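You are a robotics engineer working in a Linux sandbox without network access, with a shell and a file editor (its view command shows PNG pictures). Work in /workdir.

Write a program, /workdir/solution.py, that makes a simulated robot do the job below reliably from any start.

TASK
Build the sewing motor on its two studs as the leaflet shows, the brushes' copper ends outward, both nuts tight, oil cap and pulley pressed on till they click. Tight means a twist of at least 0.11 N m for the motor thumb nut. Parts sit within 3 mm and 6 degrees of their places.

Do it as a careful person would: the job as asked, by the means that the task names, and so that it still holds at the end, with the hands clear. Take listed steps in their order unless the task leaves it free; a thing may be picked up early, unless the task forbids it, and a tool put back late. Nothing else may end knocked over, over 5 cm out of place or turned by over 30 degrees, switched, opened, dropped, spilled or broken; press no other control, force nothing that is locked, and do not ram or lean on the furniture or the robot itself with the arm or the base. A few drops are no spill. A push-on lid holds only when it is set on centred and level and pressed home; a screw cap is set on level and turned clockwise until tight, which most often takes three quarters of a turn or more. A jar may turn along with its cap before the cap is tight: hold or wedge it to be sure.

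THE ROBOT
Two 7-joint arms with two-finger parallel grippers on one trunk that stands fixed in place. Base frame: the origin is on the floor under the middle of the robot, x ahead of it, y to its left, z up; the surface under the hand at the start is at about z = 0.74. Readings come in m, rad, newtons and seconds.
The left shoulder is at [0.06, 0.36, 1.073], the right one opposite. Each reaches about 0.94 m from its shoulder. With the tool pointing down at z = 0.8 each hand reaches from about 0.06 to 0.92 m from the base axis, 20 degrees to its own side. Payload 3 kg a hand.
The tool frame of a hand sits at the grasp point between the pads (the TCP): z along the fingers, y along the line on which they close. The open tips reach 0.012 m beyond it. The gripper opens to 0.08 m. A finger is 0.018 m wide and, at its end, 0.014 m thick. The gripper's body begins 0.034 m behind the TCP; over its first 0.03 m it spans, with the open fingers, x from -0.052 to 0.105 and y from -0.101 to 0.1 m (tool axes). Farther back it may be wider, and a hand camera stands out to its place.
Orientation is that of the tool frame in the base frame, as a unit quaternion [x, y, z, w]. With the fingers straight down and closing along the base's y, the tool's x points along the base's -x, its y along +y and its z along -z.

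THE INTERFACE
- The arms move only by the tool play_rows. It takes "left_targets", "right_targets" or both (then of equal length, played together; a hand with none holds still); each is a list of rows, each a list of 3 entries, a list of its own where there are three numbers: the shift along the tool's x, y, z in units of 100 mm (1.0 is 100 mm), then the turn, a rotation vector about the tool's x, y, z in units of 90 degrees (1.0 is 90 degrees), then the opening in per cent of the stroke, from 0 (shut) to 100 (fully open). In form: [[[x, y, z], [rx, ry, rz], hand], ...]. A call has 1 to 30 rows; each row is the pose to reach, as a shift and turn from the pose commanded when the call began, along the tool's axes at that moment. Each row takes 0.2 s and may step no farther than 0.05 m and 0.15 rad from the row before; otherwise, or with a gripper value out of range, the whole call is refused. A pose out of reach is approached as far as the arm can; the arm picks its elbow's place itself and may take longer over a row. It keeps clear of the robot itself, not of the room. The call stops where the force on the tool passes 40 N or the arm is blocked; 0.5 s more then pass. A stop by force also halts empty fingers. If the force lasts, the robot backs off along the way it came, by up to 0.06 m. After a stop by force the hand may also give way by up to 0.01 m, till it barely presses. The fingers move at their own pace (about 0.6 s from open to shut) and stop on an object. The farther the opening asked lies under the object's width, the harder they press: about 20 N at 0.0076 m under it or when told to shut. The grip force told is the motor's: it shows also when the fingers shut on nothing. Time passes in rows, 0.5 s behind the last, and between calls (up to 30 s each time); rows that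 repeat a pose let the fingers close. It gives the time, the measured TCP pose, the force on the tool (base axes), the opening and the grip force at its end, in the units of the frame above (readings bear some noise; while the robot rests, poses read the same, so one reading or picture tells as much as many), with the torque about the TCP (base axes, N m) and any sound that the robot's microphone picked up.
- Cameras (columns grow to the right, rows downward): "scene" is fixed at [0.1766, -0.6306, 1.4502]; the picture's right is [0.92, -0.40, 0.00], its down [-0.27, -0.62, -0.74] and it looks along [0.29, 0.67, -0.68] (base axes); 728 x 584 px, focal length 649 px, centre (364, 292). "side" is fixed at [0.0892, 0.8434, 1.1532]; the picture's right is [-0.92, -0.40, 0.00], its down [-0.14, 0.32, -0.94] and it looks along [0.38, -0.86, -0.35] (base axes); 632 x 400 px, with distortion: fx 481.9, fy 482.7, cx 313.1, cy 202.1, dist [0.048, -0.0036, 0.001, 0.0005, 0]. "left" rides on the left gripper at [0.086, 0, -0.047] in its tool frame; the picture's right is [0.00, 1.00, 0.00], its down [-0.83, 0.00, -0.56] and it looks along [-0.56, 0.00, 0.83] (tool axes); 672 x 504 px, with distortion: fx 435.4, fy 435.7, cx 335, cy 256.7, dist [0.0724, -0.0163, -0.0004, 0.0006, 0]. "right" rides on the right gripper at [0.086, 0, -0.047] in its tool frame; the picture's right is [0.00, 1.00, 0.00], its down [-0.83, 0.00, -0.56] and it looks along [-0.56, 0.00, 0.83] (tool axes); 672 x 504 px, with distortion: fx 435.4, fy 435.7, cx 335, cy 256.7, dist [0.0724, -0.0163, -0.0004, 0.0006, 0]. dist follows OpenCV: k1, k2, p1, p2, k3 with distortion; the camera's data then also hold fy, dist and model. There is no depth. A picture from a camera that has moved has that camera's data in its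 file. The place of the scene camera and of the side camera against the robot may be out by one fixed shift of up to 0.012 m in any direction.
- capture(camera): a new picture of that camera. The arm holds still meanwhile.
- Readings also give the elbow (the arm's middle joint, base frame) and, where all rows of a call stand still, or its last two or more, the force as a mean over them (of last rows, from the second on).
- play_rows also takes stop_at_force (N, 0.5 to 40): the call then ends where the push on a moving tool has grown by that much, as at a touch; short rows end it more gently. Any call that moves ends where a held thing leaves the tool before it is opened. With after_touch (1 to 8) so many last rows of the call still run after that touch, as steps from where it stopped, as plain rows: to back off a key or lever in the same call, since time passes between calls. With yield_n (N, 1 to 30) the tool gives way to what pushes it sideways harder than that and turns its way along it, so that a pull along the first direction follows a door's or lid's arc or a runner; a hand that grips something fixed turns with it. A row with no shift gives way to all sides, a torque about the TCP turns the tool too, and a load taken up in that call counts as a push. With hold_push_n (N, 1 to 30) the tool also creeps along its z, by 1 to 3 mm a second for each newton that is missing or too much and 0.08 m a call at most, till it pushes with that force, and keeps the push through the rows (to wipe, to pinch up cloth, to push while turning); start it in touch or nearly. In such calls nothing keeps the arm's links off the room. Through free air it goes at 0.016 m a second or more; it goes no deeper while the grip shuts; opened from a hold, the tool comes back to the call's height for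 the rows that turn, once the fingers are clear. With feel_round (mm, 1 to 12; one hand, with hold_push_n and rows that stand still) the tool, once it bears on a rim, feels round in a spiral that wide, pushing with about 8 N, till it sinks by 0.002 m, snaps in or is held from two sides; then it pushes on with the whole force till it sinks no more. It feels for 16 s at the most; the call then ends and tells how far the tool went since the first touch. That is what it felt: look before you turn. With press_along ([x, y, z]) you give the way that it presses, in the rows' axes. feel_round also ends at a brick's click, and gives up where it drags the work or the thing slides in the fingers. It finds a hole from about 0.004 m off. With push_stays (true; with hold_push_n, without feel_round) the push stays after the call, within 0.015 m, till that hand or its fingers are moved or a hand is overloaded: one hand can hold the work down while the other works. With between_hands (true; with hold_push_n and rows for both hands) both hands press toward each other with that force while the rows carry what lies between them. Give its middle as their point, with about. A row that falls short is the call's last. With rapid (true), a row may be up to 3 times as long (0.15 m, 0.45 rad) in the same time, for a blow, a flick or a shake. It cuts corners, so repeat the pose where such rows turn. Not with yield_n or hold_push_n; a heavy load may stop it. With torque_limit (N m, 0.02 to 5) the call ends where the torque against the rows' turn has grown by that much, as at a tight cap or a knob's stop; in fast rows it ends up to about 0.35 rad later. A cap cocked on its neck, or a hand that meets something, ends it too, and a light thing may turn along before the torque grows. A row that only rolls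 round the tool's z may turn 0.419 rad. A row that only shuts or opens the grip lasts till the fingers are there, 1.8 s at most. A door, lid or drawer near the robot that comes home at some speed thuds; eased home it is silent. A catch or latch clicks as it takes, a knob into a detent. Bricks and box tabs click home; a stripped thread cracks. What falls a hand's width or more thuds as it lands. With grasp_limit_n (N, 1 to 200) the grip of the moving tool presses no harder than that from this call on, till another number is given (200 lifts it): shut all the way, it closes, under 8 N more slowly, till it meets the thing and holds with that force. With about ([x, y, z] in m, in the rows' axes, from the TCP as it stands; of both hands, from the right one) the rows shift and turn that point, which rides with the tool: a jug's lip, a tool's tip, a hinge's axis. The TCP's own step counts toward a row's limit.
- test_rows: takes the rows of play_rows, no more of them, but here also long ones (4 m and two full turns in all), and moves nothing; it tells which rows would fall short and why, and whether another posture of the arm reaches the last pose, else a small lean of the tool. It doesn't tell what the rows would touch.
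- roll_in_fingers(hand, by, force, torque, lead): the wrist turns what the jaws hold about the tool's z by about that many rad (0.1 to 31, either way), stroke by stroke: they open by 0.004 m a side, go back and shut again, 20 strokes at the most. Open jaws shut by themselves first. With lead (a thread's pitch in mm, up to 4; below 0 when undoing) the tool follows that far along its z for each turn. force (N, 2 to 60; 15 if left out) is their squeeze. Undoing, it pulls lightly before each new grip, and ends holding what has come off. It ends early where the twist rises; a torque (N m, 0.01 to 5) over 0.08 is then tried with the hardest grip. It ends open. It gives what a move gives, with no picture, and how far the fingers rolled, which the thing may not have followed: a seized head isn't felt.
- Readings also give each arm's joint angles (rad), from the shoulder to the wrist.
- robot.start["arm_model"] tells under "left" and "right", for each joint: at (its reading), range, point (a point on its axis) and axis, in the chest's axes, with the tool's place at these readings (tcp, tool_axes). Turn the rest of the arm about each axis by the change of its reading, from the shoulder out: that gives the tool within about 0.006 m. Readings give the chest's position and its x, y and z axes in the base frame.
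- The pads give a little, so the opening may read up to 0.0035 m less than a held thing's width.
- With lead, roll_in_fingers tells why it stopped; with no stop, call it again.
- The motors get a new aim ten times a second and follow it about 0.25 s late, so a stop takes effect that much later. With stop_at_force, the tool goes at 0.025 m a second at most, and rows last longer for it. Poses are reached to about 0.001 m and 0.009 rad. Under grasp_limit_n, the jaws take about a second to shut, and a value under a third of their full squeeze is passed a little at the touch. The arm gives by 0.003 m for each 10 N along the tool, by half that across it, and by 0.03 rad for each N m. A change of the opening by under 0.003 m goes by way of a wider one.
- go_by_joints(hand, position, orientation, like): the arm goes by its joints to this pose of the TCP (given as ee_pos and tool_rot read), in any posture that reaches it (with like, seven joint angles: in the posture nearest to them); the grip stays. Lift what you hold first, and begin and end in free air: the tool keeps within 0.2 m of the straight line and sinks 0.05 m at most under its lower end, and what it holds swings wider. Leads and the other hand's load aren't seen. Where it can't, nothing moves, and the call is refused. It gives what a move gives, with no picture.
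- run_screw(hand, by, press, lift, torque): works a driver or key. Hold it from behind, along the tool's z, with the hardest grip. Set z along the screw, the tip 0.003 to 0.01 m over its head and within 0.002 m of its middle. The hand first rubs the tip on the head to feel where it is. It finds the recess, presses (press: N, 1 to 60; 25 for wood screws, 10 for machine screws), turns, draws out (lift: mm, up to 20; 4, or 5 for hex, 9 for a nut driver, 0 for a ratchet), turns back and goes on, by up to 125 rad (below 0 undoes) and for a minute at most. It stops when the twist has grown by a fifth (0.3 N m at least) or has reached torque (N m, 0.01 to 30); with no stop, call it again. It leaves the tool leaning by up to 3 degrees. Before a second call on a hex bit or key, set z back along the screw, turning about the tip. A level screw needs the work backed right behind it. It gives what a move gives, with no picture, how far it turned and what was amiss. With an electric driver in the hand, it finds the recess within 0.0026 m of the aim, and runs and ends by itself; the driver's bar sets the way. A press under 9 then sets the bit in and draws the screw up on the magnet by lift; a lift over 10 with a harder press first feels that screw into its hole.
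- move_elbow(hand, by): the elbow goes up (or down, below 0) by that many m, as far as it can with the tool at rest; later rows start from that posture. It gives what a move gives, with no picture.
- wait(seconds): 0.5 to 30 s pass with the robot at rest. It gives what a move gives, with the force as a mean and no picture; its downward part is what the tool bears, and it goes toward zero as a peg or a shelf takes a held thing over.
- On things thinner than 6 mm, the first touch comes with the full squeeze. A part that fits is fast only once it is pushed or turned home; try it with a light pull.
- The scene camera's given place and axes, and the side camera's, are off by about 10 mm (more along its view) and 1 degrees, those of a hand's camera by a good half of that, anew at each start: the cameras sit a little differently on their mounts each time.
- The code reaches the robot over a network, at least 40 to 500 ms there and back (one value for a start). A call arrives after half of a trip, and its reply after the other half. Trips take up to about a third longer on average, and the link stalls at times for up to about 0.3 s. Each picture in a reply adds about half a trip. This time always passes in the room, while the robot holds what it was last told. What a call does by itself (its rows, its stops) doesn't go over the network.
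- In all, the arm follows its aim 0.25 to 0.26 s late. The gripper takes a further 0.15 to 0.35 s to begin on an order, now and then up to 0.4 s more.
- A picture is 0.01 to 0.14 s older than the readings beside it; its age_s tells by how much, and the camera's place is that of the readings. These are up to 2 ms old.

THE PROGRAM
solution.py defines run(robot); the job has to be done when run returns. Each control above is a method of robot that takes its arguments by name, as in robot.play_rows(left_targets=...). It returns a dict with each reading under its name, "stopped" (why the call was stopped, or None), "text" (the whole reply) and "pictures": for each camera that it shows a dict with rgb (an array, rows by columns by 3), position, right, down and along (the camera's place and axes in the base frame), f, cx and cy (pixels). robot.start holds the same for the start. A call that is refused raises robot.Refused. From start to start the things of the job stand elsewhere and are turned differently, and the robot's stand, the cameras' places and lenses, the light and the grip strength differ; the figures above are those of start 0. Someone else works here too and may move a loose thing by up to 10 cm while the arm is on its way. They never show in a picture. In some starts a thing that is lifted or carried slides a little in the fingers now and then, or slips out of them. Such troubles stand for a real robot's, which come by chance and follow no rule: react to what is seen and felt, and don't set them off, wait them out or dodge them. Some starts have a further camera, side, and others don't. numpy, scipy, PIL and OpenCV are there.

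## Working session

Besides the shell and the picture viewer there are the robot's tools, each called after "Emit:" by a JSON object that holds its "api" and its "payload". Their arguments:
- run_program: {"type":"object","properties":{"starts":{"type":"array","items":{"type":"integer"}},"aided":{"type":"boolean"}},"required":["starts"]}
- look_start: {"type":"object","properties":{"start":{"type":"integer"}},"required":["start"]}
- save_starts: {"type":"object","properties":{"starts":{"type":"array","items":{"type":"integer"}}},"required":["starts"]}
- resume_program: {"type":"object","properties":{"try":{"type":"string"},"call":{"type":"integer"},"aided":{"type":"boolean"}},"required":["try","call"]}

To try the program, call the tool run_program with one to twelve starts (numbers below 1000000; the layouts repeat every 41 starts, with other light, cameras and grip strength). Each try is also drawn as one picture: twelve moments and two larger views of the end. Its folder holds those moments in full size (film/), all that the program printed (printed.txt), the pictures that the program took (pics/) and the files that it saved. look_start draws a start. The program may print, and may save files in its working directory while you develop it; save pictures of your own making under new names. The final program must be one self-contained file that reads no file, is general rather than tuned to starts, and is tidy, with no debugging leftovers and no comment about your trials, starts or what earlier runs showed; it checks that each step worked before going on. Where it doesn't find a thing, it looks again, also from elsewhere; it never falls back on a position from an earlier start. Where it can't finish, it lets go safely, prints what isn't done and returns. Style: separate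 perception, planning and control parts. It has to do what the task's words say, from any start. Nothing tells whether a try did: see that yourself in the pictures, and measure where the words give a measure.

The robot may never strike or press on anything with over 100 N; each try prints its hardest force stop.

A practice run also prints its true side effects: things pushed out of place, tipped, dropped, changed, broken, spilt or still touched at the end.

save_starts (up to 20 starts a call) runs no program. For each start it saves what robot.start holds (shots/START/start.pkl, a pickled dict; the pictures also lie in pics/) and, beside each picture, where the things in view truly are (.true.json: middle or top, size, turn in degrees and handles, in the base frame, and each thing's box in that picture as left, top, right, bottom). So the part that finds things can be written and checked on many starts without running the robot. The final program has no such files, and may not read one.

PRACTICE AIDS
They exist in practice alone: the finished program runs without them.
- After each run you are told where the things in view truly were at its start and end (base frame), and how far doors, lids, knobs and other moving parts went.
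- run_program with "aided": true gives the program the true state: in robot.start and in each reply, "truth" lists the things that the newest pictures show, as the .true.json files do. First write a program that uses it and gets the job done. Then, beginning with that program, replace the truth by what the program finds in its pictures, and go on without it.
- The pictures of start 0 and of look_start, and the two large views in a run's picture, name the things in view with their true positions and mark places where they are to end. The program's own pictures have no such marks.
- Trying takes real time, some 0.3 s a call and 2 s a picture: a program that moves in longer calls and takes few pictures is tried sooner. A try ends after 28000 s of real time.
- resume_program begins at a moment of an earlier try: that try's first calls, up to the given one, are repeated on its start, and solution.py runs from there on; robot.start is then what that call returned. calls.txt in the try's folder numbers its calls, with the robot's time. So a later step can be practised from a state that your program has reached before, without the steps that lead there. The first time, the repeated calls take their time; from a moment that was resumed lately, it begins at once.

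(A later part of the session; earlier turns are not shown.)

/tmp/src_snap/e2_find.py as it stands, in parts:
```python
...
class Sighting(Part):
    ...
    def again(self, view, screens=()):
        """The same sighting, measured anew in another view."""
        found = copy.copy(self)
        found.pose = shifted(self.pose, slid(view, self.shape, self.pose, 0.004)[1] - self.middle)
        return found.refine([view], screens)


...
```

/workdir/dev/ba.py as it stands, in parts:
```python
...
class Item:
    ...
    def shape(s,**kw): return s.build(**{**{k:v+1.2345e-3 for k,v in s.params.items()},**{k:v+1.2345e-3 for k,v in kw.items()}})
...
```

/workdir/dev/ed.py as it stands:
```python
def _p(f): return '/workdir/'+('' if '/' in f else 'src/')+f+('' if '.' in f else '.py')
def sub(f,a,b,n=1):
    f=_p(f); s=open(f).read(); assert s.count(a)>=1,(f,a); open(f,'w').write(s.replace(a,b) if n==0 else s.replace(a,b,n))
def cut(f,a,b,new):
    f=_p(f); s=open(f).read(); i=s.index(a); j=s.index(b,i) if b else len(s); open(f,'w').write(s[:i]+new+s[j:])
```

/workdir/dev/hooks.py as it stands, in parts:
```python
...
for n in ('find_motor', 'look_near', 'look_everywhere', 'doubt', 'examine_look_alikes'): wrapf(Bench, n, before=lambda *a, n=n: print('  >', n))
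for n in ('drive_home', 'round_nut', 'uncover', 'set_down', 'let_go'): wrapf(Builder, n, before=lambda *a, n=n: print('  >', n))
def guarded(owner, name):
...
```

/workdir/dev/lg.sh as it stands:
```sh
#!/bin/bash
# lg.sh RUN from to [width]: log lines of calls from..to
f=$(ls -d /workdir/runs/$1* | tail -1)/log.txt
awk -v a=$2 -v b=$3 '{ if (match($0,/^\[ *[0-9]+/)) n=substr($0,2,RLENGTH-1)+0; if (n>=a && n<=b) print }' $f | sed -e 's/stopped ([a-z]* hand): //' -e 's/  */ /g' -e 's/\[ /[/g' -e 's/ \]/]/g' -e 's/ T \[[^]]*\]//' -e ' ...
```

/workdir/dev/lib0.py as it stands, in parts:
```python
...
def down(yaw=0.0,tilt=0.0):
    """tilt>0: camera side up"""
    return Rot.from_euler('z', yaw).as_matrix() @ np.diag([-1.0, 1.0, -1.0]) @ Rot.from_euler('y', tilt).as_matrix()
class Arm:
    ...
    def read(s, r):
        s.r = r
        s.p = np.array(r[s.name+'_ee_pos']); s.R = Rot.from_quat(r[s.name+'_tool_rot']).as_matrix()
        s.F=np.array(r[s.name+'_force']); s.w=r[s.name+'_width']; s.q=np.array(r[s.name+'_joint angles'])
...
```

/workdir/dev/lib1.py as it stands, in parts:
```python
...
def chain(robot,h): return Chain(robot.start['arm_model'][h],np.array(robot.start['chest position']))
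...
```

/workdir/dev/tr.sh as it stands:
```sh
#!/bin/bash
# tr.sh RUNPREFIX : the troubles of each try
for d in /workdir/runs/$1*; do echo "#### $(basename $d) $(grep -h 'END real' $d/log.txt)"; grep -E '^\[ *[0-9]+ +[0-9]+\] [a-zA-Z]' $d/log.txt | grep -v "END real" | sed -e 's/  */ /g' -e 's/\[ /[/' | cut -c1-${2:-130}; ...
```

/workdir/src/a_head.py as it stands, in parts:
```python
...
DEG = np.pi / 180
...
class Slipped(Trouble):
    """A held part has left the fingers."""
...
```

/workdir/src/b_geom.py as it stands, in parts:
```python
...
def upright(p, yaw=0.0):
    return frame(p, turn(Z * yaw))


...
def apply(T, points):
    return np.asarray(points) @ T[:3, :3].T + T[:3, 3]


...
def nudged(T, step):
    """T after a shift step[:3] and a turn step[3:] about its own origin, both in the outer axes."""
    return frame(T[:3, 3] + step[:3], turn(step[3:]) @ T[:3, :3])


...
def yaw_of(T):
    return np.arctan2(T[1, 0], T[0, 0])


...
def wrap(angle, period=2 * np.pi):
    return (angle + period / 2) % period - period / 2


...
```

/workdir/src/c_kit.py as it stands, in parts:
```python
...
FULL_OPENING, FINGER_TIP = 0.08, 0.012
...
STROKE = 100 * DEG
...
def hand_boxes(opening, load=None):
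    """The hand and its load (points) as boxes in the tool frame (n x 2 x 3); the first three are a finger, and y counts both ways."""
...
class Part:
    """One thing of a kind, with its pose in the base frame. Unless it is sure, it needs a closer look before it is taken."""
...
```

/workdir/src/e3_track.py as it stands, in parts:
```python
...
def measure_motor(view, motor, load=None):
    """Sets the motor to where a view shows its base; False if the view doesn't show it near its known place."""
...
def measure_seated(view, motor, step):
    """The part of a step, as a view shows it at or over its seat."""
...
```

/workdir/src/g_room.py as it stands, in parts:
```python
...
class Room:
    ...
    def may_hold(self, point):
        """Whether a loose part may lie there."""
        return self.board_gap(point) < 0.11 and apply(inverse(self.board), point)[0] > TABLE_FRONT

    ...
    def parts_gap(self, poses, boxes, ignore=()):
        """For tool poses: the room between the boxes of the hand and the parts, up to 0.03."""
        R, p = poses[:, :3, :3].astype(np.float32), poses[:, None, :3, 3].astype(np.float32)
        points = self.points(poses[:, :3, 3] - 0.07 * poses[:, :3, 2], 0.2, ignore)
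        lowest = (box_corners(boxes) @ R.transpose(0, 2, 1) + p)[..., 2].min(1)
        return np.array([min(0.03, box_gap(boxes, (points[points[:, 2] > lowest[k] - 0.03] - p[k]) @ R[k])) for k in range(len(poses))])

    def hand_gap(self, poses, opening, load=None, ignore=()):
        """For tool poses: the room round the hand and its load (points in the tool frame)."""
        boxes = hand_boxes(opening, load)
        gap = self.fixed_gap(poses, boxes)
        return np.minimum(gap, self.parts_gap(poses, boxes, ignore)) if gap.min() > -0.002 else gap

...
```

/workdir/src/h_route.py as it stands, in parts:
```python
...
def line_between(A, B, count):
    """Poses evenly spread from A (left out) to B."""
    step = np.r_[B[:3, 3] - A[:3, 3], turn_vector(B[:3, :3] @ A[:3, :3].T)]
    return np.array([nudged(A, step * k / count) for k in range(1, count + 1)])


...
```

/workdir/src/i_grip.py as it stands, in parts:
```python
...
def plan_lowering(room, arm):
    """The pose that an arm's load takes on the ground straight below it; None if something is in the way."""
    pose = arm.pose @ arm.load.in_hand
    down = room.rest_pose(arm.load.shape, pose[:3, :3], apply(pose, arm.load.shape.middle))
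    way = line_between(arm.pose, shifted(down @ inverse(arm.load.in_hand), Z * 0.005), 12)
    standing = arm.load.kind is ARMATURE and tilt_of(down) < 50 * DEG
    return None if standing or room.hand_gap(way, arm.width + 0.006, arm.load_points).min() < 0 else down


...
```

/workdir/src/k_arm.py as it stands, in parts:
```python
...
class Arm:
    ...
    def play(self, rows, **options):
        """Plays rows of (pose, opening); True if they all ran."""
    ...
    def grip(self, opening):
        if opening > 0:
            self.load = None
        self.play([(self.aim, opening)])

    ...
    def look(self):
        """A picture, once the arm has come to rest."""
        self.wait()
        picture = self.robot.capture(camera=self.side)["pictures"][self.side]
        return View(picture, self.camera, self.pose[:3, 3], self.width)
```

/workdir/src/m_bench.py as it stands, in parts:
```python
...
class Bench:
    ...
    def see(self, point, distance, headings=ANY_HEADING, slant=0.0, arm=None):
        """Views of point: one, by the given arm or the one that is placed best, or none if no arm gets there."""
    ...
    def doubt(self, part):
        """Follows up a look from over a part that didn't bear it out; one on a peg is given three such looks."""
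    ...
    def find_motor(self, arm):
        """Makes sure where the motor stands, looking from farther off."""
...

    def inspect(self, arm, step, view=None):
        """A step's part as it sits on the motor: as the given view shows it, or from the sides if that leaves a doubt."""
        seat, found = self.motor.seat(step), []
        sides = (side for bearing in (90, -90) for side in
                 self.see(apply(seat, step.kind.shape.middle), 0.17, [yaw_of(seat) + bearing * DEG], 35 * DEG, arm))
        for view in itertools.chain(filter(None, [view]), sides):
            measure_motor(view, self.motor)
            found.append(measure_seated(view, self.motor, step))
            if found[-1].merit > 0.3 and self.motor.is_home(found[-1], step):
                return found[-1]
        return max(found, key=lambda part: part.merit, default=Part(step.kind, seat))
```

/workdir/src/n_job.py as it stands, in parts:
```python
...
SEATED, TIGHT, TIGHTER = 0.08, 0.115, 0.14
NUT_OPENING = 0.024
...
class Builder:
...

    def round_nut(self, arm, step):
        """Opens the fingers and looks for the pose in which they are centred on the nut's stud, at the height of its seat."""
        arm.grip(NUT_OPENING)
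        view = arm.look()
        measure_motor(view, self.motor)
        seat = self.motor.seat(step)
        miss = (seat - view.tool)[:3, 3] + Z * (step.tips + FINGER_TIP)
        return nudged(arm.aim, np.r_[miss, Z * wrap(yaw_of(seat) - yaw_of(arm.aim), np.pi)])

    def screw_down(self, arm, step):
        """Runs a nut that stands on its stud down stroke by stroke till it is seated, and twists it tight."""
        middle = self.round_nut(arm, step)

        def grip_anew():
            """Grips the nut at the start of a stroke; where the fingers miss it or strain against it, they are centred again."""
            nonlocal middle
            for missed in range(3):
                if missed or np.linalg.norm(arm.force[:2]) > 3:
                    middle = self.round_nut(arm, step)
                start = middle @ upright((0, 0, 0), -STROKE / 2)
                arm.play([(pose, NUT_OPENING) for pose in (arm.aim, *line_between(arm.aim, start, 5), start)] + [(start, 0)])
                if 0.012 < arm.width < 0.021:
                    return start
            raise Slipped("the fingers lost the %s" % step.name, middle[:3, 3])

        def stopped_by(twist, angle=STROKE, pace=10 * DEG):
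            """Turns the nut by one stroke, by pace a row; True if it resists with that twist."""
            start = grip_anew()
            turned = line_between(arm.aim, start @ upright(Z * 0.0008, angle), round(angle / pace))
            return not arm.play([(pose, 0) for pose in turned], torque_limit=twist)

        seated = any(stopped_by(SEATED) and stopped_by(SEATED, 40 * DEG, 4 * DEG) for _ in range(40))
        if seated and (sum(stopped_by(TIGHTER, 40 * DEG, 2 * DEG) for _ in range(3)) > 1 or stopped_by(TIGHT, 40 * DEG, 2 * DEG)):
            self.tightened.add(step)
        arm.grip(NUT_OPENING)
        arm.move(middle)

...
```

```bash
cd /workdir; export OMP_NUM_THREADS=1 OPENBLAS_NUM_THREADS=1; python - <<'EOF'
exec(open('/workdir/dev/ed.py').read())
cut('n_job','    def round_nut(self','        seated = any(stopped_by(SEATED)','''    def screw_down(self, arm, step):
        """Runs a nut that stands on its stud down stroke by stroke till it is seated, and twists it tight."""
        arm.grip(NUT_OPENING)
        view = arm.look()
        measure_motor(view, self.motor)
        seat = self.motor.seat(step)
        miss = (seat - view.tool)[:3, 3] + Z * (step.tips + FINGER_TIP)
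        middle = nudged(arm.aim, np.r_[miss, Z * wrap(yaw_of(seat) - yaw_of(arm.aim), np.pi)])
        start = middle @ upright((0, 0, 0), -STROKE / 2)

        def stopped_by(twist, angle=STROKE, pace=10 * DEG):
            """Grips the nut anew and turns it by one stroke, by pace a row; True if it resists with that twist."""
            arm.play([(pose, NUT_OPENING) for pose in (arm.aim, *line_between(arm.aim, start, 5), start)] + [(start, 0)])
            if not 0.012 < arm.width < 0.021:
                raise Slipped("the fingers lost the %s" % step.name, middle[:3, 3])
            turned = line_between(arm.aim, start @ upright(Z * 0.0008, angle), round(angle / pace))
            return not arm.play([(pose, 0) for pose in turned], torque_limit=twist)

''')
sub('n_job','for _ in range(40))\n        if seated','for _ in range(50))\n        if seated')
cut('m_bench','    def inspect(self','            found.append(measure_seated(','''    def side_views(self, arm, step):
        """Views of a step's seat from one side and then the other; a motor that isn't where it was is found again."""
        made_sure, bearings = False, [90, -90]
        while bearings:
            seat, bearing = self.motor.seat(step), bearings.pop(0)
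            for view in self.see(apply(seat, step.kind.shape.middle), 0.17, [yaw_of(seat) + bearing * DEG], 35 * DEG, arm):
                yield view
                if not made_sure and not measure_motor(view, self.motor):
                    self.find_motor(arm)
                    made_sure, bearings = True, bearings + [bearing]

    def inspect(self, arm, step, view=None):
        """A step's part as it sits on the motor: as the given view shows it, or from the sides if that leaves a doubt."""
        found = []
        for view in itertools.chain(filter(None, [view]), self.side_views(arm, step)):
            measure_motor(view, self.motor)
''')
sub('m_bench','default=Part(step.kind, seat))','default=Part(step.kind, self.motor.seat(step)))')
sub('i_grip','''    return None if standing or room.hand_gap(way, arm.width + 0.006, arm.load_points).min() < 0 else down''',
'''    gaps = room.hand_gap(way, arm.width + 0.006), room.parts_gap(way, hand_boxes(arm.width, arm.load_points))
    return None if standing or np.min(gaps) < 0 or not room.may_hold(down[:3, 3]) else down''')
EOF
grep -n "def cut" -A12 dev/ed.py; grep -n "def screw_down" -A32 src/n_job.py; grep -n "def side_views" -A28 src/m_bench.py; sed -i "s/'drive_home', 'round_nut', 'uncover'/'drive_home', 'screw_down', 'uncover'/" dev/hooks.py; bash dev/tr.sh 037 200 | grep -v REFUSED | head -80
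```

```text
4:def cut(f,a,b,new):
5-    f=_p(f); s=open(f).read(); i=s.index(a); j=s.index(b,i) if b else len(s); open(f,'w').write(s[:i]+new+s[j:])
198:    def screw_down(self, arm, step):
199-        """Runs a nut that stands on its stud down stroke by stroke till it is seated, and twists it tight."""
200-        arm.grip(NUT_OPENING)
201-        view = arm.look()
202-        measure_motor(view, self.motor)
203-        seat = self.motor.seat(step)
204-        miss = (seat - view.tool)[:3, 3] + Z * (step.tips + FINGER_TIP)
205-        middle = nudged(arm.aim, np.r_[miss, Z * wrap(yaw_of(seat) - yaw_of(arm.aim), np.pi)])
206-        start = middle @ upright((0, 0, 0), -STROKE / 2)
207-
208-        def stopped_by(twist, angle=STROKE, pace=10 * DEG):
209-            """Grips the nut anew and turns it by one stroke, by pace a row; True if it resists with that twist."""
210-            arm.play([(pose, NUT_OPENING) for pose in (arm.aim, *line_between(arm.aim, start, 5), start)] + [(start, 0)])
211-            if not 0.012 < arm.width < 0.021:
212-                raise Slipped("the fingers lost the %s" % step.name, middle[:3, 3])
213-            turned = line_between(arm.aim, start @ upright(Z * 0.0008, angle), round(angle / pace))
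214-            return not arm.play([(pose, 0) for pose in turned], torque_limit=twist)
215-
216-        seated = any(stopped_by(SEATED) and stopped_by(SEATED, 40 * DEG, 4 * DEG) for _ in range(50))
217-        if seated and (sum(stopped_by(TIGHTER, 40 * DEG, 2 * DEG) for _ in range(3)) > 1 or stopped_by(TIGHT, 40 * DEG, 2 * DEG)):
218-            self.tightened.add(step)
219-        arm.grip(NUT_OPENING)
220-        arm.move(middle)
221-
222-    def drive_home(self, arm, step):
223-        """Goes back to a part of the motor: to screw a nut down, or to press on any other part with the fingertips."""
224-        opening, tips = (NUT_OPENING + 0.004, step.tips) if step.kind is NUT else (step.straddle, 0)
225-        planned, seat = self.motor.seat(step), plan_seating(self.room, arm, self.motor, step)[1]
226-        arm.travel(self.room, seat.hover, seat.posture, opening)
227-        measure_motor(arm.look(), self.motor)
228-        over = shifted(arm.aim, (self.motor.way_in(step) - planned)[:3, 3] * [1, 1, 0])
229-        arm.go(over)
230-        arm.way_out = opening, over
203:    def side_views(self, arm, step):
204-        """Views of a step's seat from one side and then the other; a motor that isn't where it was is found again."""
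205-        made_sure, bearings = False, [90, -90]
206-        while bearings:
207-            seat, bearing = self.motor.seat(step), bearings.pop(0)
208-            for view in self.see(apply(seat, step.kind.shape.middle), 0.17, [yaw_of(seat) + bearing * DEG], 35 * DEG, arm):
209-                yield view
210-                if not made_sure and not measure_motor(view, self.motor):
211-                    self.find_motor(arm)
212-                    made_sure, bearings = True, bearings + [bearing]
213-
214-    def inspect(self, arm, step, view=None):
215-        """A step's part as it sits on the motor: as the given view shows it, or from the sides if that leaves a doubt."""
216-        found = []
217-        for view in itertools.chain(filter(None, [view]), self.side_views(arm, step)):
218-            measure_motor(view, self.motor)
219-            found.append(measure_seated(view, self.motor, step))
220-            if found[-1].merit > 0.3 and self.motor.is_home(found[-1], step):
221-                return found[-1]
222-        return max(found, key=lambda part: part.merit, default=Part(step.kind, self.motor.seat(step)))
#### 037_start208 [1154 1880] END real 3993 cpu 192
[954 1516] second nut: the right arm didn't get there (out of reach)
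[1154 1880] The motor is built.
#### 037_start209 [1233 1932] END real 3876 cpu 211
[311 479] second brush: the carbon brush slipped out
[787 1168] first nut: the thumb nut slipped out
[1233 1932] The motor is built.
#### 037_start210 [ 155  255] END real 624 cpu 94
[136 223] the right arm didn't get there (out of reach)
[155 255] brush plate: no clear way for the left arm
[155 255] brush plate: no clear way for the left arm
[155 255] brush plate: no clear way for the left arm
[155 255] brush plate: no clear way for the left arm
[155 255] brush plate: no clear way for the left arm
[155 255] brush plate: no clear way for the left arm
[155 255] no clear way for the left arm
[155 255] no clear way for the left arm
[155 255] no clear way for the left arm
[155 255] Not done: the brush plate isn't fitted; the first brush isn't fitted; the second brush isn't fitted; the field stack isn't fitted; the armature isn't fitted; the fan isn't fitted; the thrust
#### 037_start212 [1037 1587] END real 3542 cpu 163
[305 446] armature: the armature slipped out
[1037 1587] The motor is built.
#### 037_start218 [1053 1780] END real 4044 cpu 226
[273 448] field stack: the field stack slipped out
[338 609] field stack: the field stack slipped out
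[1053 1780] The motor is built.
#### 037_start220 [1091 1614] END real 3710 cpu 179
[287 400] second brush: the fingers didn't get round the carbon brush
[308 437] second brush: the fingers didn't get round the carbon brush
[1091 1614] The motor is built.
#### 037_start223 [1108 1869] END real 3889 cpu 205
[196 314] the right arm didn't get there (out of reach)
[196 314] no clear way for the right arm
[620 948] oil cap: the oil cap slipped out
[1108 1869] The motor is built.
[1112 1869] Traceback (most recent call last):
#### 037_start225 [1201 1904] END real 4034 cpu 251
[210 339] first brush: the first brush has slid in the fingers
[378 653] second brush: the second brush has slid in the fingers
[500 809] field stack: the field stack didn't go in
[1201 1904] The motor is built.
#### 037_start226 [1410 2505] END real 5020 cpu 406
[153 276] brush plate: the brush plate slipped out
[244 412] first brush: the carbon brush slipped out
[800 1227] first nut: the first nut has slid in the fingers
[831 1269] first nut: the thumb nut slipped out
[1224 2004] second nut: the fingers lost the second nut
[1233 2021] second nut: the second nut isn't in its place
[1409 2480] second nut: it isn't to be found
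[1410 2505] Not done: the second nut isn't fitted; the pulley isn't fitted
#### 037_start227 [1212 1783] END real 3937 cpu 267
[95 159] lower bush: the lower bush has slid in the fingers
[242 360] first brush: the carbon brush slipped out
[253 377] first brush: the first brush isn't in its place
[368 518] field stack: the field stack slipped out
[430 602] armature: the armature slipped out
[550 796] thrust washer: the thrust washer has slid in the fingers
[1002 1436] second nut: the thumb nut slipped out
[1212 1783] The motor is built.
#### 037_start238 [1246 2157] END real 6010 cpu 199
[342 568] armature: the armature slipped out
[413 663] armature: the armature didn't go into its stand
[1008 1701] second nut: the fingers didn't get round the thumb nut
[1245 2157] REAL TIME OUT
[1246 2157] REAL TIME OUT
[1246 2157] Traceback (most recent call last):
#### 037_start241 [1093 1723] END real 3686 cpu 193
[74 148] no clear way for the right arm
[436 671] fan: the fan has slid in the fingers
[1093 1723] The motor is built.
```

```bash
cd /workdir; bash dev/lg.sh 037_start208 935 975 190; echo; bash dev/lg.sh 037_start220 272 335 190; echo; bash dev/lg.sh 037_start225 455 530 190
```

```text
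[935 1486] seated thumb nut at [289.9 13. 141.8] tilt 0 yaw 149 m0.74 off [0.1 0. -0.2]
[935 1486] == second nut real 3133
[935 1486] plan right thumb nut lean -0 head -0 c4.3 open+5 SKEW PUT lean 0 tilt 0 at [441.7 141.4]
[940 1496] resight thumb nut at [590. -343.6 -5.1] tilt 0 yaw 0 m0.72 moved [0. -0.1 -0.]
[942 1500] . z5.7 F [-0.2 -0.7 0.2] stopped in row 4 (right hand): FORCE; lies on the row's line, as far along as t
[947 1505] gripped w17.0 in hand [0. -1.2 17.9] vs [0. -1.2 17.9] m0.12 grip 28.6 
[948 1506] > set_down
[953 1514] load m0.32 w17.0 SLID [-0. -0.1 -0.9] 0.0 deg 
[953 1514] > let_go
[954 1516] second nut: the right arm didn't get there (out of reach)
[955 1517] > set_down
[958 1520] load m0.32 w17.0 
[958 1520] > let_go
[960 1524] . z17.6 F [-0.3 0.3 1.3] stopped in row 8 (right hand): FORCE; lies on the row's line, as far along as t
[962 1527] == second nut real 3198
[962 1527] > examine thumb nut at [441.7 141.4 7.] tilt 0 yaw -30 m0.00 []
[969 1537] identify 2 thumb nut at [442.3 140.4 7.] tilt 0 yaw -1 m0.72 moved [0.6 -1. 0.]
[969 1537] plan right thumb nut lean 0 head -151 c0.1 open+14 
[973 1543] resight thumb nut at [442.3 140.5 6.9] tilt 0 yaw -1 m0.75 moved [0. 0. -0.]

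[275 384] seated carbon brush at [546.6 37.4 53.9] tilt 1 yaw 176 m0.42 truth-[-2.6 0.6 -2.9] tilt0 off [1.4 -0.2 3.2]
[279 390] seated carbon brush at [544.6 38.4 50.] tilt 1 yaw 176 m0.35 truth-[-0.6 -0.4 1.] tilt0 off [0.6 0.1 -0.7]
[279 390] == second brush real 803
[279 390] plan right carbon brush lean -12 head -39 c1.3 open+9 PUT lean -12 tilt 0 at [372.1 131.1]
[284 396] resight carbon brush at [299.2 240.7 -6.1] tilt 0 yaw -128 m0.57 truth-[-0.2 0.3 0.1] tilt0 moved [0.3 -0.2 -0.]
[286 399] . z13.8 F [0.9 -0.1 -0.6] stopped in row 5 (right hand): FORCE; lies on the row's line, as far along as t
[287 400] second brush: the fingers didn't get round the carbon brush
[288 402] > look_near
[292 409] refresh 1 views: missing [] new []
[292 409] == second brush real 828
[292 409] > examine carbon brush at [299.2 240.7 -6.1] tilt 0 yaw -128 m0.57 truth-[-0.2 0.3 0.1] tilt0 []
[298 420] identify 2 carbon brush at [298.7 240.9 -6.1] tilt 0 yaw -129 m0.49 truth-[0.3 0.1 0.1] tilt0 moved [-0.5 0.2 0.]
[298 420] plan left carbon brush lean 15 head 141 c2.9 open+9 PUT lean 15 tilt 0 at [472.1 231.1]
[305 433] resight carbon brush at [298.6 241.1 -6.1] tilt 0 yaw -129 m0.54 truth-[0.4 -0.1 0.1] tilt0 moved [-0. 0.2 -0.]
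[307 436] . z14.1 F [-0.8 0.7 3.2] stopped in row 4 (left hand): FORCE; lies on the row's line, as far along as th
[308 437] second brush: the fingers didn't get round the carbon brush
[309 438] > look_near
[313 443] refresh 1 views: missing [] new []
[313 443] == second brush real 871
[313 443] > examine carbon brush at [298.6 241.1 -6.1] tilt 0 yaw -129 m0.54 truth-[0.4 -0.1 0.1] tilt0 []
[321 460] identify 2 carbon brush at [298.9 241. -6.1] tilt 0 yaw -129 m0.48 truth-[0.1 0. 0.1] tilt0 moved [0.3 -0.1 0.]
[321 460] plan right carbon brush lean 15 head 141 c3.4 open+9 PUT lean 15 tilt 0 at [372.1 131.]
[325 466] resight carbon brush at [298.7 241.3 -6.1] tilt 0 yaw -127 m0.58 truth-[0.3 -0.3 0.1] tilt0 moved [-0.2 0.3 -0.]
[331 473] gripped w5.5 in hand [-2.8 0. 15.8] vs [-2.9 -0.1 15.9] m0.28 grip 27.2 truth-[0.3 -0.3 0.] tilt0
[332 474] > set_down

[456 760] . z168.6 F [1.3 0. -3.3] stopped in row 3 (left hand): FORCE; lies on the row's line, as far along as th
[458 762] . z168.1 F [-1.4 -3.3 -4.9] stopped in row 3 (left hand): FORCE; lies on the row's line, as far along as th
[460 764] . z169.3 F [-0.3 -1.3 -3.6] stopped in row 3 (left hand): FORCE; lies on the row's line, as far along as th
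[462 766] . z169.3 F [-0.1 0.1 -3.6] stopped in row 2 (left hand): FORCE; lies on the row's line, as far along as th
[464 769] . z168.9 F [-0.3 -2.2 -2.9] stopped in row 3 (left hand): FORCE; lies on the row's line, as far along as th
[466 771] . z168.8 F [0.8 0. -2.2] stopped in row 3 (left hand): FORCE; lies on the row's line, as far along as th
[468 773] . z168.3 F [0. 0.8 -2.9] stopped in row 3 (left hand): FORCE; lies on the row's line, as far along as th
[470 775] . z168.6 F [1.3 -2.3 -3.1] stopped in row 2 (left hand): FORCE; lies on the row's line, as far along as th
[472 778] . z168.6 F [0.2 0.5 -2.1] stopped in row 3 (left hand): FORCE; lies on the row's line, as far along as th
[474 780] . z168.3 F [-0.4 -1.2 -4.4] stopped in row 2 (left hand): FORCE; lies on the row's line, as far along as th
[476 782] . z168.7 F [0.3 -0.7 -3.6] stopped in row 3 (left hand): FORCE; lies on the row's line, as far along as th
[478 784] . z168.0 F [-0.5 0.9 -3.8] stopped in row 3 (left hand): FORCE; lies on the row's line, as far along as th
[480 787] . z168.7 F [1.9 -4.3 -4.2] stopped in row 3 (left hand): FORCE; lies on the row's line, as far along as th
[482 789] . z168.6 F [1.6 2. -1.2] stopped in row 2 (left hand): FORCE; lies on the row's line, as far along as th
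[484 791] . z168.4 F [-2.6 -1.4 -3.2] stopped in row 3 (left hand): FORCE; lies on the row's line, as far along as th
[486 793] . z168.3 F [3.9 -2.4 -3.1] stopped in row 3 (left hand): FORCE; lies on the row's line, as far along as th
[488 795] . z168.3 F [-0.7 3.7 -1.6] stopped in row 2 (left hand): FORCE; lies on the row's line, as far along as th
[490 798] . z168.5 F [-2.2 -1.1 -2.8] stopped in row 3 (left hand): FORCE; lies on the row's line, as far along as th
[492 800] . z168.4 F [2.6 0.9 -3.] stopped in row 2 (left hand): FORCE; lies on the row's line, as far along as th
[494 802] . z168.1 F [-1.1 1.6 -1.9] stopped in row 2 (left hand): FORCE; lies on the row's line, as far along as th
[496 804] . z168.3 F [-0.1 -2.1 -3.8] stopped in row 3 (left hand): FORCE; lies on the row's line, as far along as th
[498 807] . z168.3 F [1.6 1.9 -2.5] stopped in row 3 (left hand): FORCE; lies on the row's line, as far along as th
[500 809] . z168.0 F [-2.9 0.3 -1.8] stopped in row 2 (left hand): FORCE; lies on the row's line, as far along as th
[500 809] pushed False in 49 short 76.6 F [-2.9 0.3 -1.8]
[500 809] field stack: the field stack didn't go in
[501 810] > set_down
[504 814] load m0.70 w54.2 SLID [0.6 -0. -1.1] 0.1 deg truth-[0.1 -0.4 -0.5] tilt0
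[504 814] > let_go
[506 818] . z33.6 F [-0.3 -0.1 -3.1] stopped in row 8 (left hand): FORCE; lies on the row's line, as far along as th
[508 821] == field stack real 1453
[508 821] plan left field stack lean -0 head 60 c0.0 open+14 
[512 825] resight field stack at [522.8 -109.8 23.7] tilt 0 yaw 60 m0.50 truth-[0.2 -0.2 0.3] tilt0 moved [0.9 -0.9 -0.]
[518 832] gripped w54.1 in hand [0.9 -0.1 33.5] vs [0.8 -0.3 33.9] m0.59 grip 34.0 truth-[0. -0.1 -0.1] tilt0
[522 838] load m0.65 w54.1 truth-[0.4 -0. 0.3] tilt0
[522 838] miss(tool) [-0.1 -0.3] z206.5 pose-aim [0.2 0.2 0.5] base [385.4 72.1] 62.48 m0.47 F [0.02 -0.09 -3.92]
[524 841] pushed True in 1 short 0.1 F [-0.7 0. -4.1]
[526 842] load m0.66 w54.1 truth-[-0. 0.2 0.5] tilt0
[526 842] miss(tool) [0.6 0.3] z182.3 pose-aim [-0.1 -0. 0.2] base [385.6 72.3] 62.43 m0.45 F [0.02 -0.28 -3.82]
[529 845] load m0.65 w54.1 truth-[-0. -0.1 0.2] tilt0
[529 845] miss(tool) [-0.2 -0.4] z182.6 pose-aim [0.2 0.6 -0.1] base [385.6 72.2] 62.55 m0.45 F [-0.03 0.15 -4.05]
[530 847] . z168.2 F [0.2 0.6 -3.6] stopped in row 5 (left hand): FORCE; lies on the row's line, as far along as th
```

```bash
cd /workdir; bash dev/lg.sh 037_start238 342 470 190 | grep -v '\] \. z'; echo;  bash dev/lg.sh 037_start223 185 205 190; echo; bash dev/lg.sh 037_start241 66 80 190
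```

```text
[342 568] armature: the armature slipped out
[342 568] > look_near
[346 574] refresh 1 views: missing [] new ['armature at [477.5 104.6 16.9] tilt 90 yaw -66 m0.50 truth-[-0.5 -0.6 -0.9] tilt92']
[346 574] == armature real 1016
[346 574] plan left armature lean -20 head 114 c10.0 open+14 PUT lean 70 tilt 0 at [515. 295.2]
[351 582] resight armature at [475.8 106.1 16.9] tilt 90 yaw -65 m0.56 truth-[1.2 -2.1 -0.9] tilt92 moved [-1.6 1.5 0.]
[357 590] gripped w5.6 in hand [-85. -0.1 35.3] vs [-85.2 -0.1 34.8] m0.22 grip 26.8 truth-[1.1 -2.1 -0.3] tilt92
[358 592] > set_down
[363 601] load m0.62 w5.6 SLID [-0.2 -0. 1.1] 1.4 deg truth-[-0.4 -0.1 -3.8] tilt1
[363 601] > let_go
[413 663] pushed False in 49 short 4.3 F [-0.3 1. -0.2]
[413 663] armature: the armature didn't go into its stand
[414 664] > set_down
[419 674] load m0.63 w5.6 truth-[-3.4 0.2 -0.9] tilt90
[419 674] > let_go
[423 681] == armature real 1237
[423 681] > examine armature at [532. 151.3 16.9] tilt 90 yaw 90 m0.00 truth-[-3. -1.3 -0.9] tilt92 []
[430 691] identify 2 armature at [529. 150.4 16.9] tilt 90 yaw -180 m0.47 truth-[-0. -0.4 -0.9] tilt92 moved [-3. -0.9 0.]
[430 691] plan left armature lean -29 head 0 c3.4 open+14 PUT lean 61 tilt 0 at [515. 295.2]
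[434 699] resight armature at [531. 150.5 16.9] tilt 90 yaw -180 m0.56 truth-[-2. -0.5 -0.9] tilt92 moved [2. 0.1 0.]
[442 710] gripped w34.0 in hand [-44.1 -0.1 29.4] vs [-44.5 -0.1 28.6] m0.31 grip 26.7 truth-[-2. -0.5 -0.] tilt92
[443 712] > set_down
[448 721] load m0.72 w34.0 SLID [-1.1 0.1 0.1] 1.4 deg truth-[-0.5 0.1 -1.7] tilt2
[448 721] > let_go
[450 725] pushed True in 1 short 1.8 F [-0.6 0. -0.4]
[452 728] == armature real 1298
[452 728] plan left armature lean 0 head 165 c0.4 open+14 
[457 735] resight armature at [514.6 295.8 63.] tilt 0 yaw 0 m0.66 truth-[0.4 0.2 -0.] tilt0 moved [-0.5 0.7 -0.]
[465 746] gripped w6.2 in hand [-0.7 -0. 110.6] vs [-0.7 -0. 111.4] m0.70 grip 27.2 truth-[0.5 0.3 0.2] tilt0
[470 753] load m0.64 w6.2 truth-[0.2 -0.6 -0.3] tilt1
[470 753] miss(tool) [0.8 -0.4] z283.9 pose-aim [0.2 0. 0.1] base [381. 18.1] 54.26 m0.47 F [0.08 -0.16 -2.03]

[186 300] REFUSED go_by_joints it found no way there; nothing moved {'position': array([0.26, 0.27, 0.83]), 'like': array([1.24, 0.65, 0.02, 1.8 , 0.06, 0.65, -0.88]), 'orientation': array([
[188 302] REFUSED go_by_joints it found no way there; nothing moved {'position': array([0.26, 0.27, 0.83]), 'like': array([1.24, 0.65, 0.02, 1.8 , 0.06, 0.65, -0.88]), 'orientation': array([
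[193 307] REFUSED go_by_joints it found no way there; nothing moved {'position': array([0.27, 0.28, 1.13]), 'like': array([1.18, 0.43, 0.04, 1.32, 0.17, 1.46, 1.19]), 'orientation': array([0
[196 314] the right arm didn't get there (out of reach)
[196 314] no clear way for the right arm
[197 314] REFUSED go_by_joints it found no way there; nothing moved {'position': array([0.25, 0.28, 0.87]), 'like': array([1.23, 0.68, 0.03, 1.58, 0.13, 1.03, 0.65]), 'orientation': array([-
[199 317] REFUSED go_by_joints it found no way there; nothing moved {'position': array([0.25, 0.28, 0.87]), 'like': array([1.23, 0.68, 0.03, 1.58, 0.13, 1.03, 0.65]), 'orientation': array([-
[200 317] REFUSED go_by_joints it found no way there; nothing moved {'position': array([0.26, 0.28, 0.91]), 'like': array([1.21, 0.63, 0.03, 1.57, 0.14, 1.08, 0.78]), 'orientation': array([-
[202 320] REFUSED go_by_joints it found no way there; nothing moved {'position': array([0.25, 0.28, 0.87]), 'like': array([1.23, 0.68, 0.03, 1.58, 0.13, 1.03, 0.65]), 'orientation': array([-
[205 322] identify 2 carbon brush at [253.2 280.7 -6.1] tilt 0 yaw 178 m0.71 truth-[-0.2 0.3 0.1] tilt0 moved [-0. -0.7 -0.]
[205 322] > examine carbon brush at [561.3 26.7 5.9] tilt 0 yaw -102 m0.49 truth-[0.7 0.3 0.1] tilt0 []

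[69 140] identify 2 bearing bush at [553.6 81.2 7.] tilt 0 yaw -0 m0.63 truth-[0.4 -0.2 -0.] tilt0 moved [-0.1 0.2 -0.]
[69 140] > examine bearing bush at [250.2 317.9 -5.] tilt 0 yaw 0 m0.61 truth-[0.8 0.1 -0.] tilt0 []
[74 148] no clear way for the right arm
[75 148] REFUSED go_by_joints it found no way there; nothing moved {'position': array([0.28, 0.34, 0.86]), 'like': array([1.25, 0.84, 0.01, 1.33, 0.04, 1.03, -2.51]), 'orientation': array([0
[76 148] REFUSED go_by_joints it found no way there; nothing moved {'position': array([0.28, 0.32, 0.84]), 'like': array([1.15, 0.8 , 0.09, 1.48, 0.17, 0.88, -2.09]), 'orientation': array([0
[77 148] REFUSED go_by_joints it found no way there; nothing moved {'position': array([0.28, 0.31, 0.83]), 'like': array([1.1 , 0.78, 0.13, 1.55, 0.24, 0.81, -1.88]), 'orientation': array([0
[79 153] REFUSED go_by_joints it found no way there; nothing moved {'position': array([0.28, 0.32, 0.84]), 'like': array([1.15, 0.8 , 0.09, 1.48, 0.17, 0.88, -2.09]), 'orientation': array([0
```

```bash
cd /workdir; bash dev/lg.sh 037_start225 425 452 190; bash dev/lg.sh 037_start225 530 560 150; for d in runs/036* runs/037*; do echo -n "$(basename $d): "; awk '/\] == /{s=$0; sub(/.*== /,"",s); sub(/ real.*/,"",s)} /pushed/{ match($0,/pushed [A-Za-z]* in [0-9]*/); split(substr($0,RSTART,RLENGTH),A," "); if (A[4]>1) printf "%s %s%s | ", s, A[4], (A[2]=="False"?"!":"") } END{print ""}' $d/log.txt; done; sed -n '/^class Step/,$p' src/c_kit.py
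```

```text
[428 723] seated carbon brush at [401.5 63.9 51.4] tilt 1 yaw -117 m0.26 truth-[-1.5 0.1 -0.4] tilt0 off [0.3 -0.8 0.7]
[432 729] seated carbon brush at [400.9 63.8 52.3] tilt 0 yaw -117 m0.63 truth-[-0.9 0.2 -1.3] tilt0 off [0.1 -0.9 1.6]
[432 729] == field stack real 1217
[432 729] plan left field stack lean 0 head 2 c0.1 open+14 
[436 733] resight field stack at [499. 154.3 23.8] tilt 0 yaw 2 m0.61 truth-[0. -0.3 0.2] tilt0 moved [0.1 0.3 0.]
[442 741] gripped w54.2 in hand [0.9 -0. 33.4] vs [0.8 -0.3 33.8] m0.53 grip 34.2 truth-[0. -0.1 -0.1] tilt0
[447 748] load m0.66 w54.2 truth-[0.4 -0.2 -0.] tilt0
[447 748] miss(tool) [0. -0.2] z206.7 pose-aim [0.1 0. 0.3] base [385.4 72.3] 62.62 m0.47 F [-0.24 -0.07 -4.13]
[449 752] pushed True in 1 short -0.2 F [1.1 1.3 -3.4]
[451 753] load m0.60 w54.2 truth-[0.1 0.1 0.3] tilt0
[451 753] miss(tool) [-0. -0.4] z182.4 pose-aim [-0.1 0.6 0.] base [385.5 72.1] 62.52 m0.44 F [-0.26 0.26 -3.97]
[452 755] . z168.7 F [0.1 1. -2.9] stopped in row 5 (left hand): FORCE; lies on the row's line, as far along as th
[530 847] . z168.2 F [0.2 0.6 -3.6] stopped in row 5 (left hand): FORCE; lies on the row's line, as far along as th
[532 850] . z168.6 F [0.2 0.1 -2.2] stopped in row 2 (left hand): FORCE; lies on the row's line, as far along as th
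[534 852] . z168.9 F [-0.6 0.4 -2.] stopped in row 3 (left hand): FORCE; lies on the row's line, as far along as th
[536 854] . z168.9 F [-0.6 1.3 -2.7] stopped in row 2 (left hand): FORCE; lies on the row's line, as far along as th
[538 859] pushed True in 9 short 0.3 F [2.2 -1.6 2.5]
[543 866] seated field stack at [385.8 72.5 81.5] tilt 0 yaw 63 m0.66 truth-[0.2 0.5 0.5] tilt0 off [0.3 0.3 -0.2]
[543 866] == armature real 1547
[543 866] > examine armature at [537.6 299.3 16.9] tilt 90 yaw -55 m0.40 truth-[-0.6 1.7 0.1] tilt90 []
[550 877] identify 2 armature at [537.1 300.9 16.9] tilt 90 yaw 113 m0.51 truth-[-0.1 0.1 0.1] tilt90 moved [-0.5 1.6 0.]
[550 877] plan left armature lean -29 head 113 c3.8 open+14 PUT lean 61 tilt 0 at [464.7 295.2]
[556 888] resight armature at [537. 301.2 16.9] tilt 90 yaw 114 m0.59 truth-[-0. -0.2 0.1] tilt90 moved [-0.1 0.3 0.]
036_start126: brush plate 11 | first brush 5 | second brush 21 | field stack 41 | upper shield 3 | oil cap 3 | 
036_start128: brush plate 7 | field stack 5 | upper shield 9 | first nut 19 | 
036_start155: field stack 17 | upper shield 9 | upper wick 5 | 
036_start167: brush plate 9 | field stack 7 | upper bush 5 | upper wick 3 | oil cap 3 | first sleeve 5 | 
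036_start168: field stack 5 | armature 3 | 
036_start183: upper shield 5 | oil cap 5 | 
036_start184: 
036_start199: 
036_start200: 
036_start201: armature 3 | 
036_start202: 
036_start203: armature 5 | 
037_start208: brush plate 23 | field stack 3 | first nut 5 | 
037_start209: brush plate 3 | first brush 3 | upper shield 9 | 
037_start210: 
037_start212: brush plate 3 | first brush 5 | second brush 5 | field stack 9 | upper shield 3 | upper bush 5 | second sleeve 5 | 
037_start218: first brush 3 | second brush 5 | field stack 17 | upper shield 17 | second nut 3 | 
037_start220: brush plate 3 | first brush 41 | field stack 11 | 
037_start223: first brush 3 | second brush 5 | field stack 5 | upper wick 3 | 
037_start225: field stack 49! | field stack 9 | upper shield 39 | 
037_start226: field stack 5 | upper shield 3 | 
037_start227: second brush 7 | field stack 9 | upper shield 21 | oil cap 5 | 
037_start238: first brush 3 | second brush 3 | armature 49! | fan 3 | 
037_start241: first brush 3 | upper wick 5 | 
class Step:
    """One part of the leaflet, with heights in millimetres over the board.

    seat is where its underside belongs, and entry how high that is when it begins to slip over or into something.
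    The fingertips hold it tips over its underside, and lead ahead of the tool's middle, which keeps the hand off the studs.
    They press on its top with an opening of straddle, and it has to be lined up within play.
    """

    def __init__(self, name, kind, seat, entry, tips, straddle, yaw=0, lead=0, width=0, play=0.6):
        self.name, self.kind, self.seat, self.entry = name, kind, upright(np.array(seat) * MM, yaw * DEG), BOARD_Z + entry * MM
        self.tips, self.straddle, self.lead, self.width, self.play = np.array([tips, straddle, lead, width, play]) * MM
        self.over_shaft = entry > 148


STEPS = [Step("lower bush", BUSH, (0, 0, 25), 31.6, 9.5, 0, lead=1, play=0.28),
         Step("lower wick", WICK, (0, 0, 31.6), 39, 2.3, 18, lead=1, play=0.4),
         Step("brush plate", PLATE, (0, 0, 42), 146, 1.2, 20, lead=1),
         Step("first brush", BRUSH, (0, 17, 44.8), 48.7, 5.5, 0, lead=1, play=0.3),
         Step("second brush", BRUSH, (0, -17, 44.8), 48.7, 5.5, 0, yaw=180, lead=1, play=0.3),
         Step("field stack", FIELD, (0, 0, 58), 146, 22, 38, lead=1),
         Step("armature", ARMATURE, (0, 0, 27), 100, 99, 0, width=6.2),
         Step("fan", FAN, (0, 0, 104.8), 149, 0.5, 9),
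         Step("thrust washer", WASHER, (0, 0, 113.6), 149, 0.3, 9),
         Step("upper shield", SHIELD, (0, 0, 100), 146, 13, 20),
         Step("upper bush", BUSH, (0, 0, 118.5), 149, 8, 9),
         Step("upper wick", WICK, (0, 0, 125), 132.5, 1.2, 18),
         Step("oil cap", CAP, (0, 0, 125), 149, 2.5, 12),
         Step("first sleeve", SLEEVE, (STUD, 0, 125), 146, 3, 7.5),
         Step("second sleeve", SLEEVE, (-STUD, 0, 125), 146, 3, 7.5),
         Step("first nut", NUT, (STUD, 0, 135), 146, 5, 7.5),
         Step("second nut", NUT, (-STUD, 0, 135), 146, 5, 7.5),
         Step("pulley", PULLEY, (0, 0, 137), 149, 6, 0)]


class Motor:
    """The base and what has been fitted on it."""

    def __init__(self, base):
        self.base, self.parts = base, [base]

    def last(self, kind):
        return [part for part in self.parts if part.kind is kind][-1]

    def seat(self, step):
        return self.base.pose @ step.seat

    def way_in(self, step):
        """The seat, moved to where the part stands that guides this one in."""
        seat = self.seat(step)
        if step.kind is BRUSH:
            return self.last(PLATE).pose @ frame(Z * (BOARD_Z - self.last(PLATE).pose[2, 3])) @ step.seat
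        if step.kind is WICK:
            seat[:2, 3] = self.last(BUSH).middle[:2]
        if step.over_shaft:
            seat[:2, 3] = apply(self.last(ARMATURE).pose, Z * ARMATURE.shape.high[2])[:2]
        return seat

    def is_home(self, part, step):
        return part.pose[2, 3] - self.seat(step)[2, 3] < 2.5 * MM and tilt_of(part.pose) < 8 * DEG

    def move_to(self, pose):
        change = pose @ inverse(self.base.pose)
        for part in self.parts[1:]:
            part.pose = change @ part.pose
        self.base.pose = pose
```

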